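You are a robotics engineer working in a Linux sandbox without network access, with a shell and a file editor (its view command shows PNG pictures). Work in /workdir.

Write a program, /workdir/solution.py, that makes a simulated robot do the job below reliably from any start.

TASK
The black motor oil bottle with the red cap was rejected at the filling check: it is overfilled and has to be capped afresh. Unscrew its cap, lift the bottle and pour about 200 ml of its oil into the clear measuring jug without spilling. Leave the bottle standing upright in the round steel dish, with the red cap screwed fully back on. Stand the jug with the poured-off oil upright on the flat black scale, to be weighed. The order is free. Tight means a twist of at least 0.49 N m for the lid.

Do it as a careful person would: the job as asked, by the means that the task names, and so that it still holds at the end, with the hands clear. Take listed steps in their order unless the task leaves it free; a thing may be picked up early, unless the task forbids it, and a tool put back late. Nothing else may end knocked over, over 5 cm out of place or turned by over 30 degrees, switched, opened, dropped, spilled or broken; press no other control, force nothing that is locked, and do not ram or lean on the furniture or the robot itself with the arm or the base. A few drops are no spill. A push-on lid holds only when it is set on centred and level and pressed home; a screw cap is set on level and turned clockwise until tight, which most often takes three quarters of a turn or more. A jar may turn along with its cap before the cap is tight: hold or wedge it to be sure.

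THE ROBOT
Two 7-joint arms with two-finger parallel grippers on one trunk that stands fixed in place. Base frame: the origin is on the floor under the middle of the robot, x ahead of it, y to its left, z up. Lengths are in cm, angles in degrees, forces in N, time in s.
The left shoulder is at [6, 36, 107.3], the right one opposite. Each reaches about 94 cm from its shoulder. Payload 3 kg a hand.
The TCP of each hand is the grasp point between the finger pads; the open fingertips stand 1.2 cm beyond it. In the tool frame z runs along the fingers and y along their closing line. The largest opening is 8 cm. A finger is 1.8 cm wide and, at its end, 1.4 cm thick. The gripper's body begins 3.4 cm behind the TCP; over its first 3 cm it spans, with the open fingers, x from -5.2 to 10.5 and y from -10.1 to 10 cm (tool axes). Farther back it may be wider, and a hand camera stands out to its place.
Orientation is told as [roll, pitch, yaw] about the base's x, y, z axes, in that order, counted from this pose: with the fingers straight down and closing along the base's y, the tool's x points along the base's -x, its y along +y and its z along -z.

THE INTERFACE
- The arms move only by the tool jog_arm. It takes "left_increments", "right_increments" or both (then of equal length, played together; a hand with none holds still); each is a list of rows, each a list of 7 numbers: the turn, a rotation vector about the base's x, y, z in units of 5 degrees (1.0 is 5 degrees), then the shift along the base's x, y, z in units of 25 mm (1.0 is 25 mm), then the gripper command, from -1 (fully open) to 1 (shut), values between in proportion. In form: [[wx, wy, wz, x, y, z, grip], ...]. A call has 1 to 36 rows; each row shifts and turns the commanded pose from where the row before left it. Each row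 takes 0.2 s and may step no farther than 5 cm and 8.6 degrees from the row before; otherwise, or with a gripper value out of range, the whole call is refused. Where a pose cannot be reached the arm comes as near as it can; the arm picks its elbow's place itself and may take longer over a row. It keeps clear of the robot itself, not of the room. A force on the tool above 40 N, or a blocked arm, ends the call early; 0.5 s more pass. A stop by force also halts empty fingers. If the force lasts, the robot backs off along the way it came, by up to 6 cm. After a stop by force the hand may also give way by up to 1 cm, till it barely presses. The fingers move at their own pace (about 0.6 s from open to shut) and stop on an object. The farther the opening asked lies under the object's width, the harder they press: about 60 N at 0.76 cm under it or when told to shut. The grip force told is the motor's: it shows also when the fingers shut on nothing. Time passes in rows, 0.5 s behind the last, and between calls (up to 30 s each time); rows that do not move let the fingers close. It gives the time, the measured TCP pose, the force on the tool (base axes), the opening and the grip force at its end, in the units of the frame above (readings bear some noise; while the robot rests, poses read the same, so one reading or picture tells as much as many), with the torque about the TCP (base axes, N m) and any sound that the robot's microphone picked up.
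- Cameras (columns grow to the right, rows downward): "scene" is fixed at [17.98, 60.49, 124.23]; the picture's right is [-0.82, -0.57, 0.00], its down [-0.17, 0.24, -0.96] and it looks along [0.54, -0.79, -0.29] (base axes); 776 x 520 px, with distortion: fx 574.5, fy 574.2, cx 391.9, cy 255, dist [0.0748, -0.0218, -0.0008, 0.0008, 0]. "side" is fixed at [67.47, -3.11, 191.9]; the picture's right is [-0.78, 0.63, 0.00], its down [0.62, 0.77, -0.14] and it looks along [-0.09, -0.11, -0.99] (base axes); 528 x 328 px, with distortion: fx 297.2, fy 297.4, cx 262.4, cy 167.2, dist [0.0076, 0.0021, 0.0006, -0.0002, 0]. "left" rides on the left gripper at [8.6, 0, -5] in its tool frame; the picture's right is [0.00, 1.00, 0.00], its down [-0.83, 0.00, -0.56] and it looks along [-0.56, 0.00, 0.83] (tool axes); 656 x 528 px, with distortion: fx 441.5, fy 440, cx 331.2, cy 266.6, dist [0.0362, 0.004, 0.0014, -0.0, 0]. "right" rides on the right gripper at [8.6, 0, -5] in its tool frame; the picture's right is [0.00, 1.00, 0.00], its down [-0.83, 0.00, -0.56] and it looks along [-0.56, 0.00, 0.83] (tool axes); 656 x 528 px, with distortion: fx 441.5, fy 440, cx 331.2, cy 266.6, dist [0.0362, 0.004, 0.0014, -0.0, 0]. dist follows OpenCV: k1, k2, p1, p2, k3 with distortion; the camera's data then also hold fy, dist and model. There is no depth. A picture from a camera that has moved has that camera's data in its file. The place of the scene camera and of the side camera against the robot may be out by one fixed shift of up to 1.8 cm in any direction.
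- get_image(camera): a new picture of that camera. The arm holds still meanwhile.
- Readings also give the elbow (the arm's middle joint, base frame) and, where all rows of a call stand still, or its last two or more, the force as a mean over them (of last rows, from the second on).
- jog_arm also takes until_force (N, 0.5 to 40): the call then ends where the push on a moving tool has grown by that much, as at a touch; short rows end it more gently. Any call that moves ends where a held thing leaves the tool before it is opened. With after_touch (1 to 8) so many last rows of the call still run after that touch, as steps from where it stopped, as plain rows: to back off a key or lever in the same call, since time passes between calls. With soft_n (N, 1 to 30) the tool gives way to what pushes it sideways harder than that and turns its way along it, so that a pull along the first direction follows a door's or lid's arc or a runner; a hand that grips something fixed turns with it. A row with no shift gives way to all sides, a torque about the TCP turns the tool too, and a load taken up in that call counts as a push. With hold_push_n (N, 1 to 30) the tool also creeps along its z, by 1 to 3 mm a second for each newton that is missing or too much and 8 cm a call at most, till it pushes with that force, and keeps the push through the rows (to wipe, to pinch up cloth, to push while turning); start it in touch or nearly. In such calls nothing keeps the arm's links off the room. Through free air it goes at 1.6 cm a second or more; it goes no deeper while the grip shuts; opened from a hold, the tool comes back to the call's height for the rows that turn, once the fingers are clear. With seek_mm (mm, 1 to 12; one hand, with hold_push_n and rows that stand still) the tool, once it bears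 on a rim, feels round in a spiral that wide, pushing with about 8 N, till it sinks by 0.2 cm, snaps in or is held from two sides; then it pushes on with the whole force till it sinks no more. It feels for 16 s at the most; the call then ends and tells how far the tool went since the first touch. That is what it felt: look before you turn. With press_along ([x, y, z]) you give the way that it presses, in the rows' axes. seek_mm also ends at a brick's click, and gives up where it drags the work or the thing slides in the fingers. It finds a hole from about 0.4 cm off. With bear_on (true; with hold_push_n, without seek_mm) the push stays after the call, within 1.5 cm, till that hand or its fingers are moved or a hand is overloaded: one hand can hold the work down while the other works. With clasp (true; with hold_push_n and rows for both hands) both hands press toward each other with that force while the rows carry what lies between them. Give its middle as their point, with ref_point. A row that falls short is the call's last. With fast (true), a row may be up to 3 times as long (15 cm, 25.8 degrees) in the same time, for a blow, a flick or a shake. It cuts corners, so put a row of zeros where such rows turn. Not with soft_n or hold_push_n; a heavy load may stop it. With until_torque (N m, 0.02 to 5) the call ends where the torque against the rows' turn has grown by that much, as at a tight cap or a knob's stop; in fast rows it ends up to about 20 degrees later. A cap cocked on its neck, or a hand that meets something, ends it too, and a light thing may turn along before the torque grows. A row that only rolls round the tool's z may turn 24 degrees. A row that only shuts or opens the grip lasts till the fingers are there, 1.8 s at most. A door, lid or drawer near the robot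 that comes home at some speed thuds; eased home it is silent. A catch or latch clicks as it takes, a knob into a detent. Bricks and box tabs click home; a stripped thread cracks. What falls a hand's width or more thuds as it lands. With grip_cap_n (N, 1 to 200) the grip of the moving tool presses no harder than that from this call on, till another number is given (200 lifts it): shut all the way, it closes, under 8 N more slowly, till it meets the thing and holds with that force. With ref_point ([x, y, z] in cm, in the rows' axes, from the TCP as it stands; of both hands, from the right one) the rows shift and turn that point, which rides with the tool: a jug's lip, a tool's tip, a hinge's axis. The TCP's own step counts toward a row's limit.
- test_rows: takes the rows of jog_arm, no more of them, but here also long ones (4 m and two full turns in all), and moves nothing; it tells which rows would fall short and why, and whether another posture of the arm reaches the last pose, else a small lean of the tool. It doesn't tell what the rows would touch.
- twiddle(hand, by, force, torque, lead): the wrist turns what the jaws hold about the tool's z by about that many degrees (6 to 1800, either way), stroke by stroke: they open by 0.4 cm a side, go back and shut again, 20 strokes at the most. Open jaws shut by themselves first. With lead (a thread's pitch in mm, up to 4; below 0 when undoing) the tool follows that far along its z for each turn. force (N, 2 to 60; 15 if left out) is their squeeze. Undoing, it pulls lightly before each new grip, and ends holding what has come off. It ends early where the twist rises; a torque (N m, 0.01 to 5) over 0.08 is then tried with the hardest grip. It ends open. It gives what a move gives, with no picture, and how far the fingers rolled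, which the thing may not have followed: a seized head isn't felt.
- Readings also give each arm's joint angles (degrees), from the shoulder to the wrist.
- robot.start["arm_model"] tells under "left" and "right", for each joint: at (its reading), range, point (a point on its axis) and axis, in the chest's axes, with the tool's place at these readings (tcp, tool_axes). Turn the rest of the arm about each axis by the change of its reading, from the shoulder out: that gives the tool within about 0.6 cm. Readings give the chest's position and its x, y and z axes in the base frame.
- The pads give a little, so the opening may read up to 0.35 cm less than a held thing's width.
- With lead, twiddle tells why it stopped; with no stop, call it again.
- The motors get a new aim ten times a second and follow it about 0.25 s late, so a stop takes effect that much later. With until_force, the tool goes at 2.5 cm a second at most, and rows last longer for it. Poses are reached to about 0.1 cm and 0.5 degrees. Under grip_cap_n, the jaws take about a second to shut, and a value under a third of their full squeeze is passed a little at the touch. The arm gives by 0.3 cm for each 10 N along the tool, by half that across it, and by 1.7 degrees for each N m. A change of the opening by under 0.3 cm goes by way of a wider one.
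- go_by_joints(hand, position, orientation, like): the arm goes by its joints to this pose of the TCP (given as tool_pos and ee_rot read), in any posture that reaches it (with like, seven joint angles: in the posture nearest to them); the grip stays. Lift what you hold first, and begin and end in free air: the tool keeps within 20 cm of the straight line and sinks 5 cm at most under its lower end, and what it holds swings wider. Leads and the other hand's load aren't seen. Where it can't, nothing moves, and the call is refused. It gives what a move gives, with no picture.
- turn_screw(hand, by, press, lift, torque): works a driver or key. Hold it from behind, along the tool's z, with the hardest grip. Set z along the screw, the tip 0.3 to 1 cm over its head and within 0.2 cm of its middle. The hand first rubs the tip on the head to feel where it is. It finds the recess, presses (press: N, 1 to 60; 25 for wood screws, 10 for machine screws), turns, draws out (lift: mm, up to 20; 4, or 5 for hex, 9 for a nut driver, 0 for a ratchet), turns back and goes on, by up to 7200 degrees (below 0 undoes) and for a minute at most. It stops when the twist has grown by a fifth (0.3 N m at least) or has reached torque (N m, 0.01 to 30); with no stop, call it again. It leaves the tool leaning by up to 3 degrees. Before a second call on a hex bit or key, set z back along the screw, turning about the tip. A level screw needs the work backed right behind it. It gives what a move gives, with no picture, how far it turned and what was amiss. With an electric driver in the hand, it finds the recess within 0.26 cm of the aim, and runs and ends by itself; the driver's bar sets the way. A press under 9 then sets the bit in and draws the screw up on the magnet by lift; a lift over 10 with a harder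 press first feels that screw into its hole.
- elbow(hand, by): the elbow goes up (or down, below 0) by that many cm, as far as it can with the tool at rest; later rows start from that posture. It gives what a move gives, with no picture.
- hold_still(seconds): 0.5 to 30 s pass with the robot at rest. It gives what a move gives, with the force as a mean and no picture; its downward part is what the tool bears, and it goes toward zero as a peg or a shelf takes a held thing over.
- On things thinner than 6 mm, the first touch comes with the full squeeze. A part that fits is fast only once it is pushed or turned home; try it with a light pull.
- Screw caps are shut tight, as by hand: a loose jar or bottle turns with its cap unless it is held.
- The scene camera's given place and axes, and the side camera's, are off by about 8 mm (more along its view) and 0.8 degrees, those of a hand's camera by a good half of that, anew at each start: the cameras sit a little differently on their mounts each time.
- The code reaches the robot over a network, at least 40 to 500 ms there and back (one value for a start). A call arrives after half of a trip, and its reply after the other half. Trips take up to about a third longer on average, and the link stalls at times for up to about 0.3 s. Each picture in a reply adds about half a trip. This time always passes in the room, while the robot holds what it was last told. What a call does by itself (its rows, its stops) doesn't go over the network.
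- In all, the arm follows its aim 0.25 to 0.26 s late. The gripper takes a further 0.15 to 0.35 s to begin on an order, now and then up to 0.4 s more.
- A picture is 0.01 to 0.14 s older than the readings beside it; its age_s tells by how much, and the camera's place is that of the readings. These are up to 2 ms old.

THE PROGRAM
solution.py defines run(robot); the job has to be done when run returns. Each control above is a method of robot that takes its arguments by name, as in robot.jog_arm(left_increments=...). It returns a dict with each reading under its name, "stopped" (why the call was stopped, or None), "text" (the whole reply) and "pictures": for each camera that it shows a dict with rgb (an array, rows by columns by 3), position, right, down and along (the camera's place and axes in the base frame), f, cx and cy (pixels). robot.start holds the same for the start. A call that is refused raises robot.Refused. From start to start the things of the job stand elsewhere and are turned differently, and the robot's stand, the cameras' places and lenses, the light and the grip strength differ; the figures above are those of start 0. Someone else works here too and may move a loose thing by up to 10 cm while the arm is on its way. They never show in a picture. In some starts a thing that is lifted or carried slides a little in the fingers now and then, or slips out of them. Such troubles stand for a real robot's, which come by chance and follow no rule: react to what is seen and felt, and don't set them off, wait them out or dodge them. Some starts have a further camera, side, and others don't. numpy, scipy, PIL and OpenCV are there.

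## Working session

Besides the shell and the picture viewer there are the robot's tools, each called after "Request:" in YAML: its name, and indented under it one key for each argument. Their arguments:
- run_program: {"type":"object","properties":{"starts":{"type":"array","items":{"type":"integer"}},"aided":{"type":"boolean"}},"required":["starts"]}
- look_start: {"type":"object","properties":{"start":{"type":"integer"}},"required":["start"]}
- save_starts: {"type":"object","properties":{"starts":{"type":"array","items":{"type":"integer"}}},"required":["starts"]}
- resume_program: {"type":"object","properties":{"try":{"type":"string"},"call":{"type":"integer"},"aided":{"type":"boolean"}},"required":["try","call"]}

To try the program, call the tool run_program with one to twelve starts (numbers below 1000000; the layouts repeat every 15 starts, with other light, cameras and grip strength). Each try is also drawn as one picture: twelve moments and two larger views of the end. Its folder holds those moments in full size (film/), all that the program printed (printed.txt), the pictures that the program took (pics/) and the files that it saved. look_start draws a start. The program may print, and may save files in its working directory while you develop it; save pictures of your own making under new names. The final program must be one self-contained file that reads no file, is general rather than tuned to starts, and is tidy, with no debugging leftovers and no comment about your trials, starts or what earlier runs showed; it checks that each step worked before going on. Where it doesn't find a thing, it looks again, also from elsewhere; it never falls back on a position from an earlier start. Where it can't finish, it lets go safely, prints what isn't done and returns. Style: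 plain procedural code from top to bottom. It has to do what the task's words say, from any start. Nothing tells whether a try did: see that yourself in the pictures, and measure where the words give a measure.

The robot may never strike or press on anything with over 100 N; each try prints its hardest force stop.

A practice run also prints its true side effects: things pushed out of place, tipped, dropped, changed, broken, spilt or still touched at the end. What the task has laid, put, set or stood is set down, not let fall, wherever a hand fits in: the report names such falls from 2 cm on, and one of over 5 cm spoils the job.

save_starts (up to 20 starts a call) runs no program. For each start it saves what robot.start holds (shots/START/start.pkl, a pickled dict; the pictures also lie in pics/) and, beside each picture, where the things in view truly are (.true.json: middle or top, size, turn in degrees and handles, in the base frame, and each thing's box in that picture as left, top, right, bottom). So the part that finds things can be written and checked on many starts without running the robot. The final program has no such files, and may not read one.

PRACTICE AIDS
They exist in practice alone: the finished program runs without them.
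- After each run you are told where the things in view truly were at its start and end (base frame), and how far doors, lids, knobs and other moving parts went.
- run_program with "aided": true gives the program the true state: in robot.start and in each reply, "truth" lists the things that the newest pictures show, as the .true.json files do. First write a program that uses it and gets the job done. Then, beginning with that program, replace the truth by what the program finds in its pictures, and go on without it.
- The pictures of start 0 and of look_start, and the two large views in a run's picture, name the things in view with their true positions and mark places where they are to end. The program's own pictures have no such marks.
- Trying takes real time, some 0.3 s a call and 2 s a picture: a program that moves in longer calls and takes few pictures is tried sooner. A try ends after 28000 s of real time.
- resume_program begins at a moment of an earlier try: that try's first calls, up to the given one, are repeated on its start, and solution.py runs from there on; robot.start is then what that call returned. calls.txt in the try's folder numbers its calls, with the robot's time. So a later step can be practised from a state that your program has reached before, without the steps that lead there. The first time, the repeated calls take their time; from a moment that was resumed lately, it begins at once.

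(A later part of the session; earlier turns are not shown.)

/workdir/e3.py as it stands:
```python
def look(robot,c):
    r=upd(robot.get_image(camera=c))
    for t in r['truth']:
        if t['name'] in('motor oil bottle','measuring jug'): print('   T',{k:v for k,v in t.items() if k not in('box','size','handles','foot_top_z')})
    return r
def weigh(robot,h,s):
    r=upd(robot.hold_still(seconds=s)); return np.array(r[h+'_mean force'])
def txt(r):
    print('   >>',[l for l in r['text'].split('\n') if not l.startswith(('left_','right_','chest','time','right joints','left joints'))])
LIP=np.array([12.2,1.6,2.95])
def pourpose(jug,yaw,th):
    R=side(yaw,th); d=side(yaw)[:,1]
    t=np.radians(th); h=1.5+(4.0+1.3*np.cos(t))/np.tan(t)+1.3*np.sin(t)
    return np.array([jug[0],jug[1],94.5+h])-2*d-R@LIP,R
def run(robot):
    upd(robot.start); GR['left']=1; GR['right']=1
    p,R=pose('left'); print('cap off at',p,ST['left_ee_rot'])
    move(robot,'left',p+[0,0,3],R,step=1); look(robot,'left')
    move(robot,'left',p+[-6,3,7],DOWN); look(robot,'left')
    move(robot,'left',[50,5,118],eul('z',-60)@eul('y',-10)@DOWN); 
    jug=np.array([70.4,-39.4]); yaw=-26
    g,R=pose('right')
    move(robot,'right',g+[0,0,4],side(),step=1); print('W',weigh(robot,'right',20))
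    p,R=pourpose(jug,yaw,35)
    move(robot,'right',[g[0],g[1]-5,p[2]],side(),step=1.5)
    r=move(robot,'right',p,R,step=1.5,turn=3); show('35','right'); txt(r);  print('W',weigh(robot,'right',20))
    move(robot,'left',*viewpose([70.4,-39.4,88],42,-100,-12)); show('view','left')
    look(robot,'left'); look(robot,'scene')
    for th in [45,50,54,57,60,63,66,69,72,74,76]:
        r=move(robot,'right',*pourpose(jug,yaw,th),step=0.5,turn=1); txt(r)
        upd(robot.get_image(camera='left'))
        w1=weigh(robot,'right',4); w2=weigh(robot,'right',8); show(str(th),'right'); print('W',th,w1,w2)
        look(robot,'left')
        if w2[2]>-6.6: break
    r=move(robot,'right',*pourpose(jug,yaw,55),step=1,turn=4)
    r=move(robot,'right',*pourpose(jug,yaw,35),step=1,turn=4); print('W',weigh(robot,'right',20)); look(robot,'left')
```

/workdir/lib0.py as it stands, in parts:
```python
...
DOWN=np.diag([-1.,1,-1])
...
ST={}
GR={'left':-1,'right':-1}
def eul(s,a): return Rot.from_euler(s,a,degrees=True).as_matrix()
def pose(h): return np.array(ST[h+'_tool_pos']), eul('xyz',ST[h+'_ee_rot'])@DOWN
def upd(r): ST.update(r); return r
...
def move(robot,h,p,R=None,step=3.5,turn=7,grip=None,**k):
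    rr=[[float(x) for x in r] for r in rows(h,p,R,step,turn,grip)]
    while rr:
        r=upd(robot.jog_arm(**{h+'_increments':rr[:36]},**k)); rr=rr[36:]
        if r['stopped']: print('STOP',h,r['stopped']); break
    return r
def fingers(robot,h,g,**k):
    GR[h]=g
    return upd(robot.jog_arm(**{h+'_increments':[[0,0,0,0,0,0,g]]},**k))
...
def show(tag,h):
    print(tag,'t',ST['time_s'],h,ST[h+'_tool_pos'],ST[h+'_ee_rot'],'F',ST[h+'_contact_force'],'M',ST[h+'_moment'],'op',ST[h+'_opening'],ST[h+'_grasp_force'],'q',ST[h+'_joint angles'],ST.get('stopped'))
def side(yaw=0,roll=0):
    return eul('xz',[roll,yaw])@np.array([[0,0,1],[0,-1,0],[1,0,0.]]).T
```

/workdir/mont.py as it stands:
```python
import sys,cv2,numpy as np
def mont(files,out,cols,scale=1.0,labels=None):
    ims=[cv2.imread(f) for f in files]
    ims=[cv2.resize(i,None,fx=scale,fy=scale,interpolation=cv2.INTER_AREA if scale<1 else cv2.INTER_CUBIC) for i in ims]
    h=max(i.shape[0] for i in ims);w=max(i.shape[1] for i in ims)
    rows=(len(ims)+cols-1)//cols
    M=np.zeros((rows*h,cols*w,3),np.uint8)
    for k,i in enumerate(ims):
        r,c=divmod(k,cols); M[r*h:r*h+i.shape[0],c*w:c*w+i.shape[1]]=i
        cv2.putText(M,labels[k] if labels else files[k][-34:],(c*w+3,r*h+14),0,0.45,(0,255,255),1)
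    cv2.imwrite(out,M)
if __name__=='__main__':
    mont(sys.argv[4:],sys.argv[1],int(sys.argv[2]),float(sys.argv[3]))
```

View /workdir/runs/004_start0/film.png

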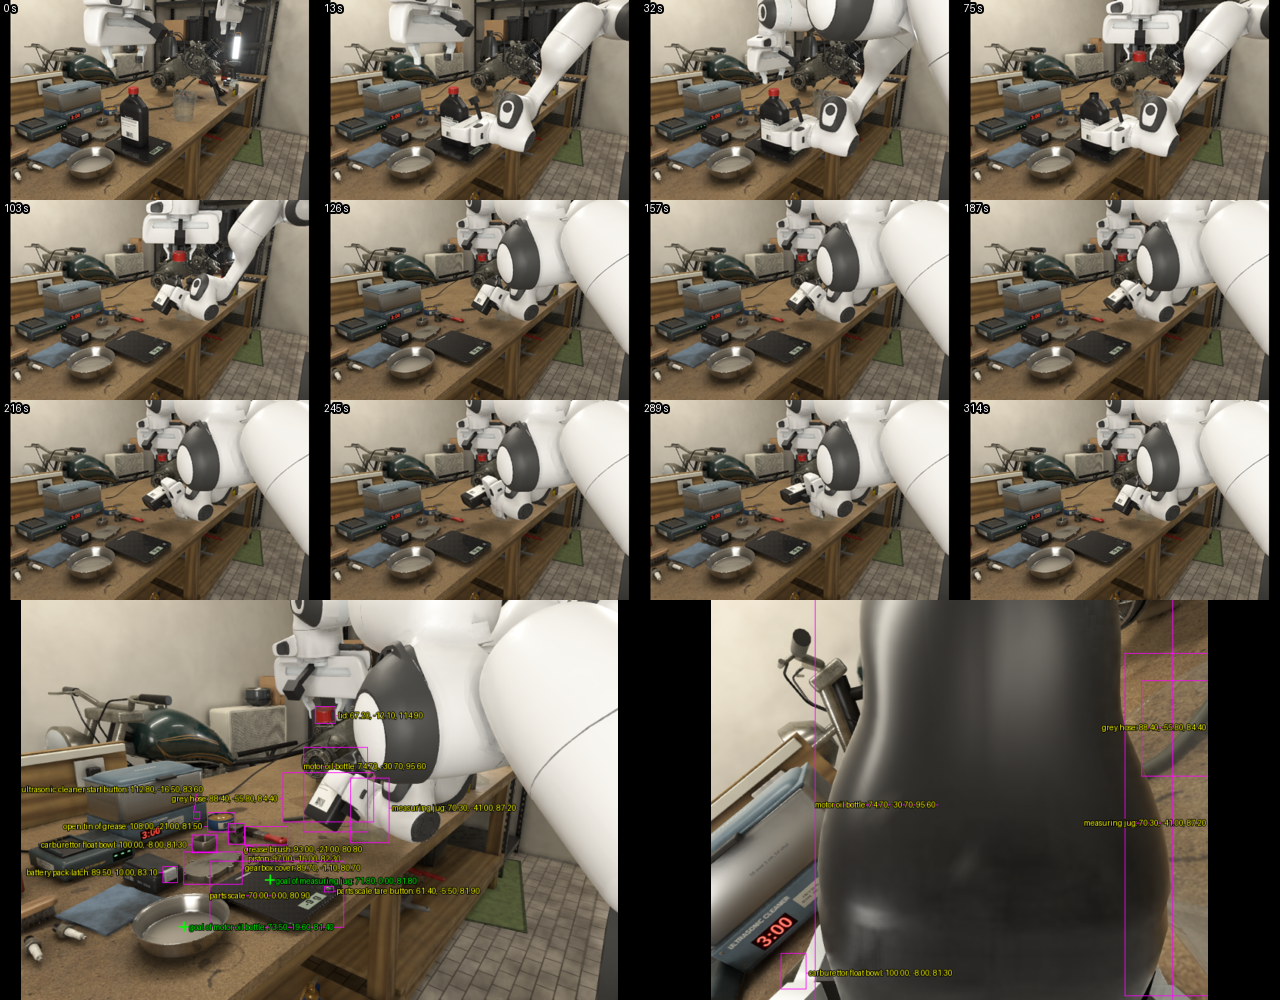

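View /workdir/v/a.png

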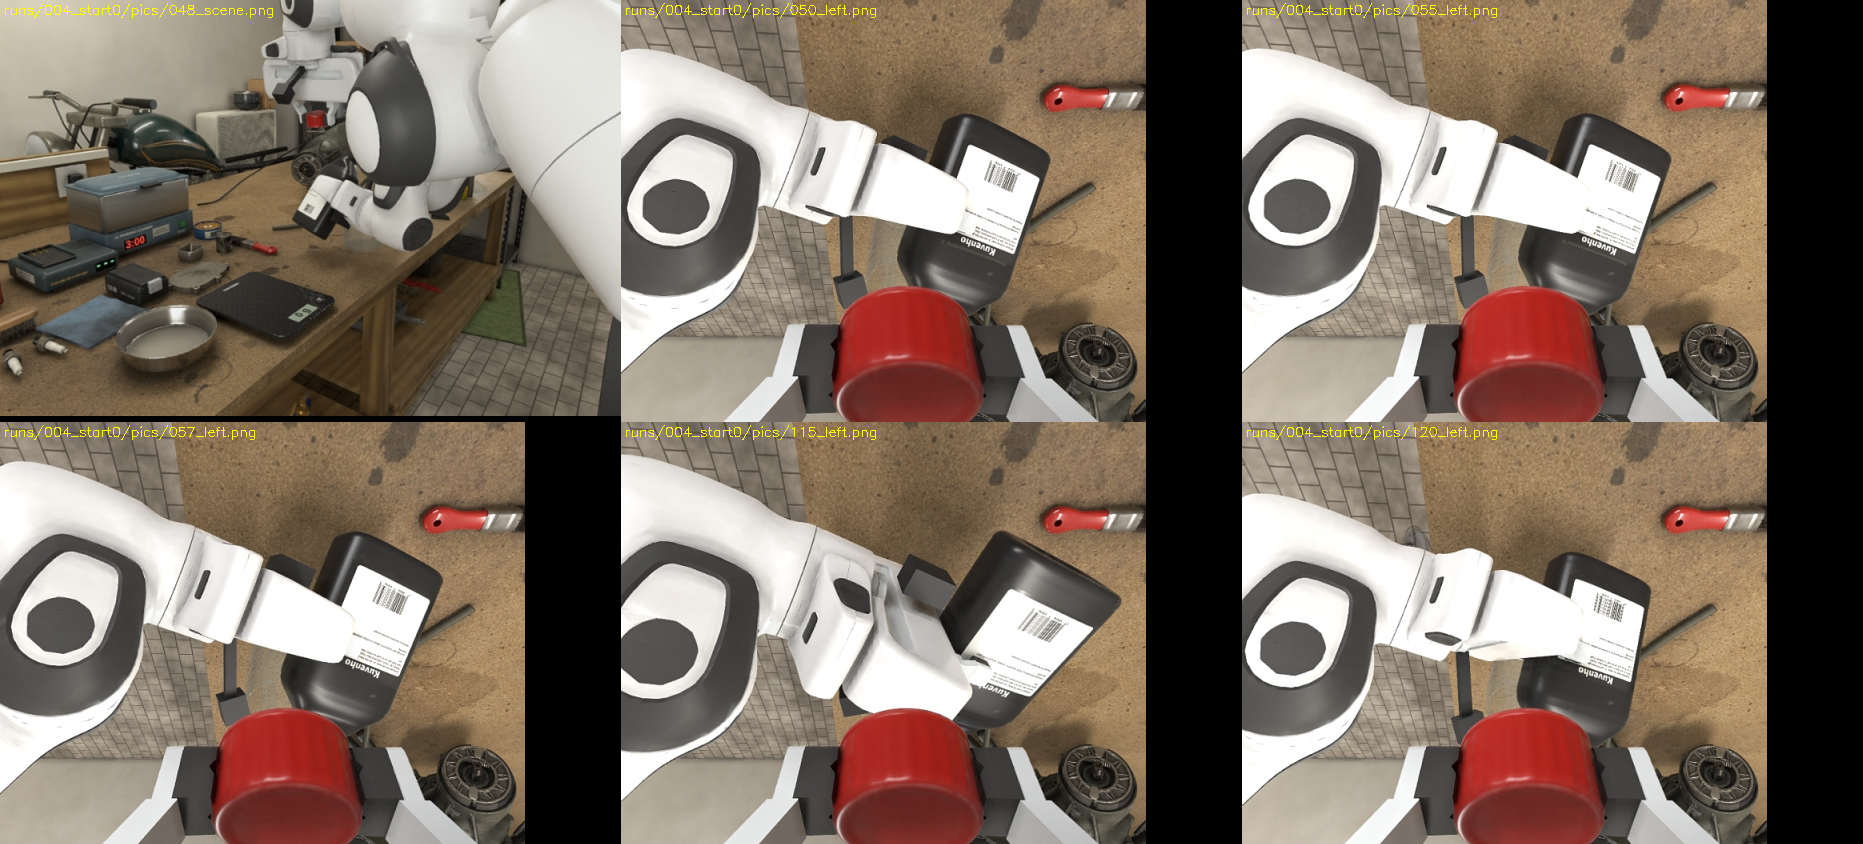

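```bash
cd /workdir
python3 - <<'E'
s=open('e3.py').read()
s=s[:s.index('def pourpose')]+'''
def pourpose(jug,yaw,th):
    R=side(yaw,th); d=side(yaw)[:,1]
    h=np.interp(th,[35,60,70,76,90],[18,14,6.5,4.5,3])
    return np.array([jug[0],jug[1],94.5+h])-2*d-R@LIP,R
def run(robot):
    upd(robot.start); GR['left']=1; GR['right']=1
    jug=np.array([70.3,-41]); yaw=-26
    move(robot,'left',[55,10,118],DOWN)
    p,R=pose('right'); move(robot,'right',p+[0,2,10],R,step=1.5)
    for th in [45,60,70,76]: move(robot,'right',*pourpose(jug,yaw,th),step=1.5,turn=3)
    for th in np.arange(78,100,1.5):
        r=move(robot,'right',*pourpose(jug,yaw,th),step=0.5,turn=1); txt(r)
        upd(robot.get_image(camera='side'))
        w=[weigh(robot,'right',4)[2] for k in range(4)]; show(str(th),'right'); print('W',th,w)
        if np.mean(w[2:])>-6.8: break
    look(robot,'side')
    for th in [70,60,45]: move(robot,'right',*pourpose(jug,yaw,th),step=2,turn=4)
    print('W',weigh(robot,'right',30)); look(robot,'side'); look(robot,'scene')
    move(robot,'right',[68,-12,104],side(),step=1.5,turn=3)
    move(robot,'right',[67.1,2,95],side(),step=1.5,turn=3)
    move(robot,'right',[67.1,2,91],side(),step=0.3,until_force=6)
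    fingers(robot,'right',-1); look(robot,'scene')
    move(robot,'right',[54,2,93],side()); look(robot,'right')
    move(robot,'right',[50,-10,100],side(-50)); look(robot,'right')
'''
open('e4.py','w').write(s)
E
cat lib0.py e4.py > solution.py
```

```text
(no output)
```

Request:
resume_program:
  try: "runs/004_start0"
  call: 72
  aided: true

```text
start 0: the program ran to its end; ended at 370 s after 46 calls; force stops 0; side effects: oil bottle/cap is still touched; picture: runs/005_start0/film.png
truly, at the start (base frame, cm): motor oil bottle middle [72.0, 0.0, 92.9], turned 0.0 degrees; measuring jug middle [70.4, -39.4, 87.2], turned -102.0 degrees; parts dish top [73.5, 19.6, 81.4], turned 114.0 degrees; parts scale pan top [71.8, 0.0, 81.8], turned -90.0 degrees; lid middle [72.0, 0.0, 103.3], turned 0.0 degrees; steel parts dish middle [73.5, 19.6, 82.1], turned 114.0 degrees; parts scale middle [70.0, 0.0, 80.9], turned -90.0 degrees; parts scale tare button middle [61.4, -5.5, 81.9], slid to -0.0 (shut 0.0, open 0.2)
truly, at the end (base frame, cm): motor oil bottle middle [69.5, 2.0, 92.9], turned 0.0 degrees; measuring jug middle [70.3, -41.0, 87.2], turned -106.0 degrees; parts dish top [73.5, 19.6, 81.4], turned 114.0 degrees; parts scale pan top [71.8, 0.0, 81.8], turned -90.0 degrees; lid middle [54.8, 10.0, 117.6], turned -180.0 degrees; parts scale tare button middle [61.4, -5.5, 81.9], slid to -0.0 (shut 0.0, open 0.2); parts scale middle [70.0, 0.0, 80.9], turned -90.0 degrees; steel parts dish middle [73.5, 19.6, 82.1], turned 114.0 degrees; gearbox cover middle [89.7, -1.1, 80.7], turned -86.0 degrees
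truly, parts that move: parts scale tare button slides from 0 (shut) to 2 (open) mm: -0 at the start, -0 to -0 on the way, -0 at the end; battery pack latch turns from 0 (shut) to 14 (open) degrees: -0 at the start, -0 to -0 on the way, -0 at the end; ultrasonic cleaner start button slides from 0 (shut) to 3 (open) mm: -0 at the start, -0 to -0 on the way, -0 at the end; crankshaft turns from 0 (shut) to 360 (open) degrees: 0 at the start, 0 to 0 on the way, 0 at the end
   >> []
78.0 t 261.8 right [73.92, -26.87, 97.86] [-90.0, 12.4, 64.0] F [0.1, -0.5, -7.7] M [-0.09, 0.34, 0.01] op 5.61 59.8 q [23.2, 25.4, -6.4, 119.2, -129.8, 63.4, 53.1] None
W 78.0 [np.float64(-8.15), np.float64(-8.14), np.float64(-7.95), np.float64(-8.12)]
   >> []
79.5 t 281.2 right [73.92, -26.9, 98.0] [-90.3, 10.3, 64.0] F [0.6, -1.1, -7.4] M [-0.05, 0.28, 0.02] op 5.61 59.9 q [23.0, 25.3, -6.2, 119.3, -130.0, 63.6, 55.2] None
W 79.5 [np.float64(-7.86), np.float64(-7.62), np.float64(-7.58), np.float64(-7.45)]
   >> []
81.0 t 300.6 right [73.92, -26.89, 98.1] [-89.7, 9.2, 64.1] F [-0.2, 0.5, -7.5] M [-0.05, 0.21, 0.02] op 5.61 59.5 q [22.8, 25.0, -6.0, 119.2, -129.8, 62.9, 55.9] None
W 81.0 [np.float64(-7.22), np.float64(-6.94), np.float64(-6.92), np.float64(-6.87)]
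   >> []
82.5 t 319.9 right [73.93, -26.85, 98.35] [-90.2, 7.2, 63.7] F [-1.1, 0.2, -6.6] M [-0.06, 0.22, 0.03] op 5.61 59.4 q [22.8, 25.0, -5.8, 119.2, -129.5, 63.6, 57.6] None
W 82.5 [np.float64(-6.71), np.float64(-6.4), np.float64(-6.08), np.float64(-6.04)]
   T {'name': 'motor oil bottle', 'centre': [76.6, -28.8, 98.4], 'yaw': -22.0, 'tilt': 83}
   T {'name': 'measuring jug', 'centre': [70.3, -41.0, 87.2], 'yaw': -106.0, 'tilt': 0}
W [-0.01 -0.03 -6.11]
   T {'name': 'motor oil bottle', 'centre': [75.9, -30.7, 103.5], 'yaw': -21.0, 'tilt': 45}
   T {'name': 'measuring jug', 'centre': [70.3, -41.0, 87.2], 'yaw': -106.0, 'tilt': 0}
   T {'name': 'motor oil bottle', 'centre': [75.9, -30.7, 103.5], 'yaw': -21.0, 'tilt': 45}
   T {'name': 'measuring jug', 'centre': [70.3, -41.0, 87.2], 'yaw': -106.0, 'tilt': 0}
STOP right stopped in row 10 (right hand): the force on the tool changed by as much as was asked; the commanded pose now lies on the row's line, as far along as the tool got
   T {'name': 'motor oil bottle', 'centre': [69.5, 2.0, 92.9], 'yaw': 0.0, 'tilt': 0}
   T {'name': 'measuring jug', 'centre': [70.3, -41.0, 87.2], 'yaw': -106.0, 'tilt': 0}
   T {'name': 'motor oil bottle', 'centre': [69.5, 2.0, 92.9], 'yaw': 0.0, 'tilt': 0}
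   T {'name': 'measuring jug', 'centre': [70.3, -41.0, 87.2], 'yaw': -106.0, 'tilt': 0}
   T {'name': 'motor oil bottle', 'centre': [69.5, 2.0, 92.9], 'yaw': 0.0, 'tilt': 0}
   T {'name': 'measuring jug', 'centre': [70.3, -41.0, 87.2], 'yaw': -106.0, 'tilt': 0}
```

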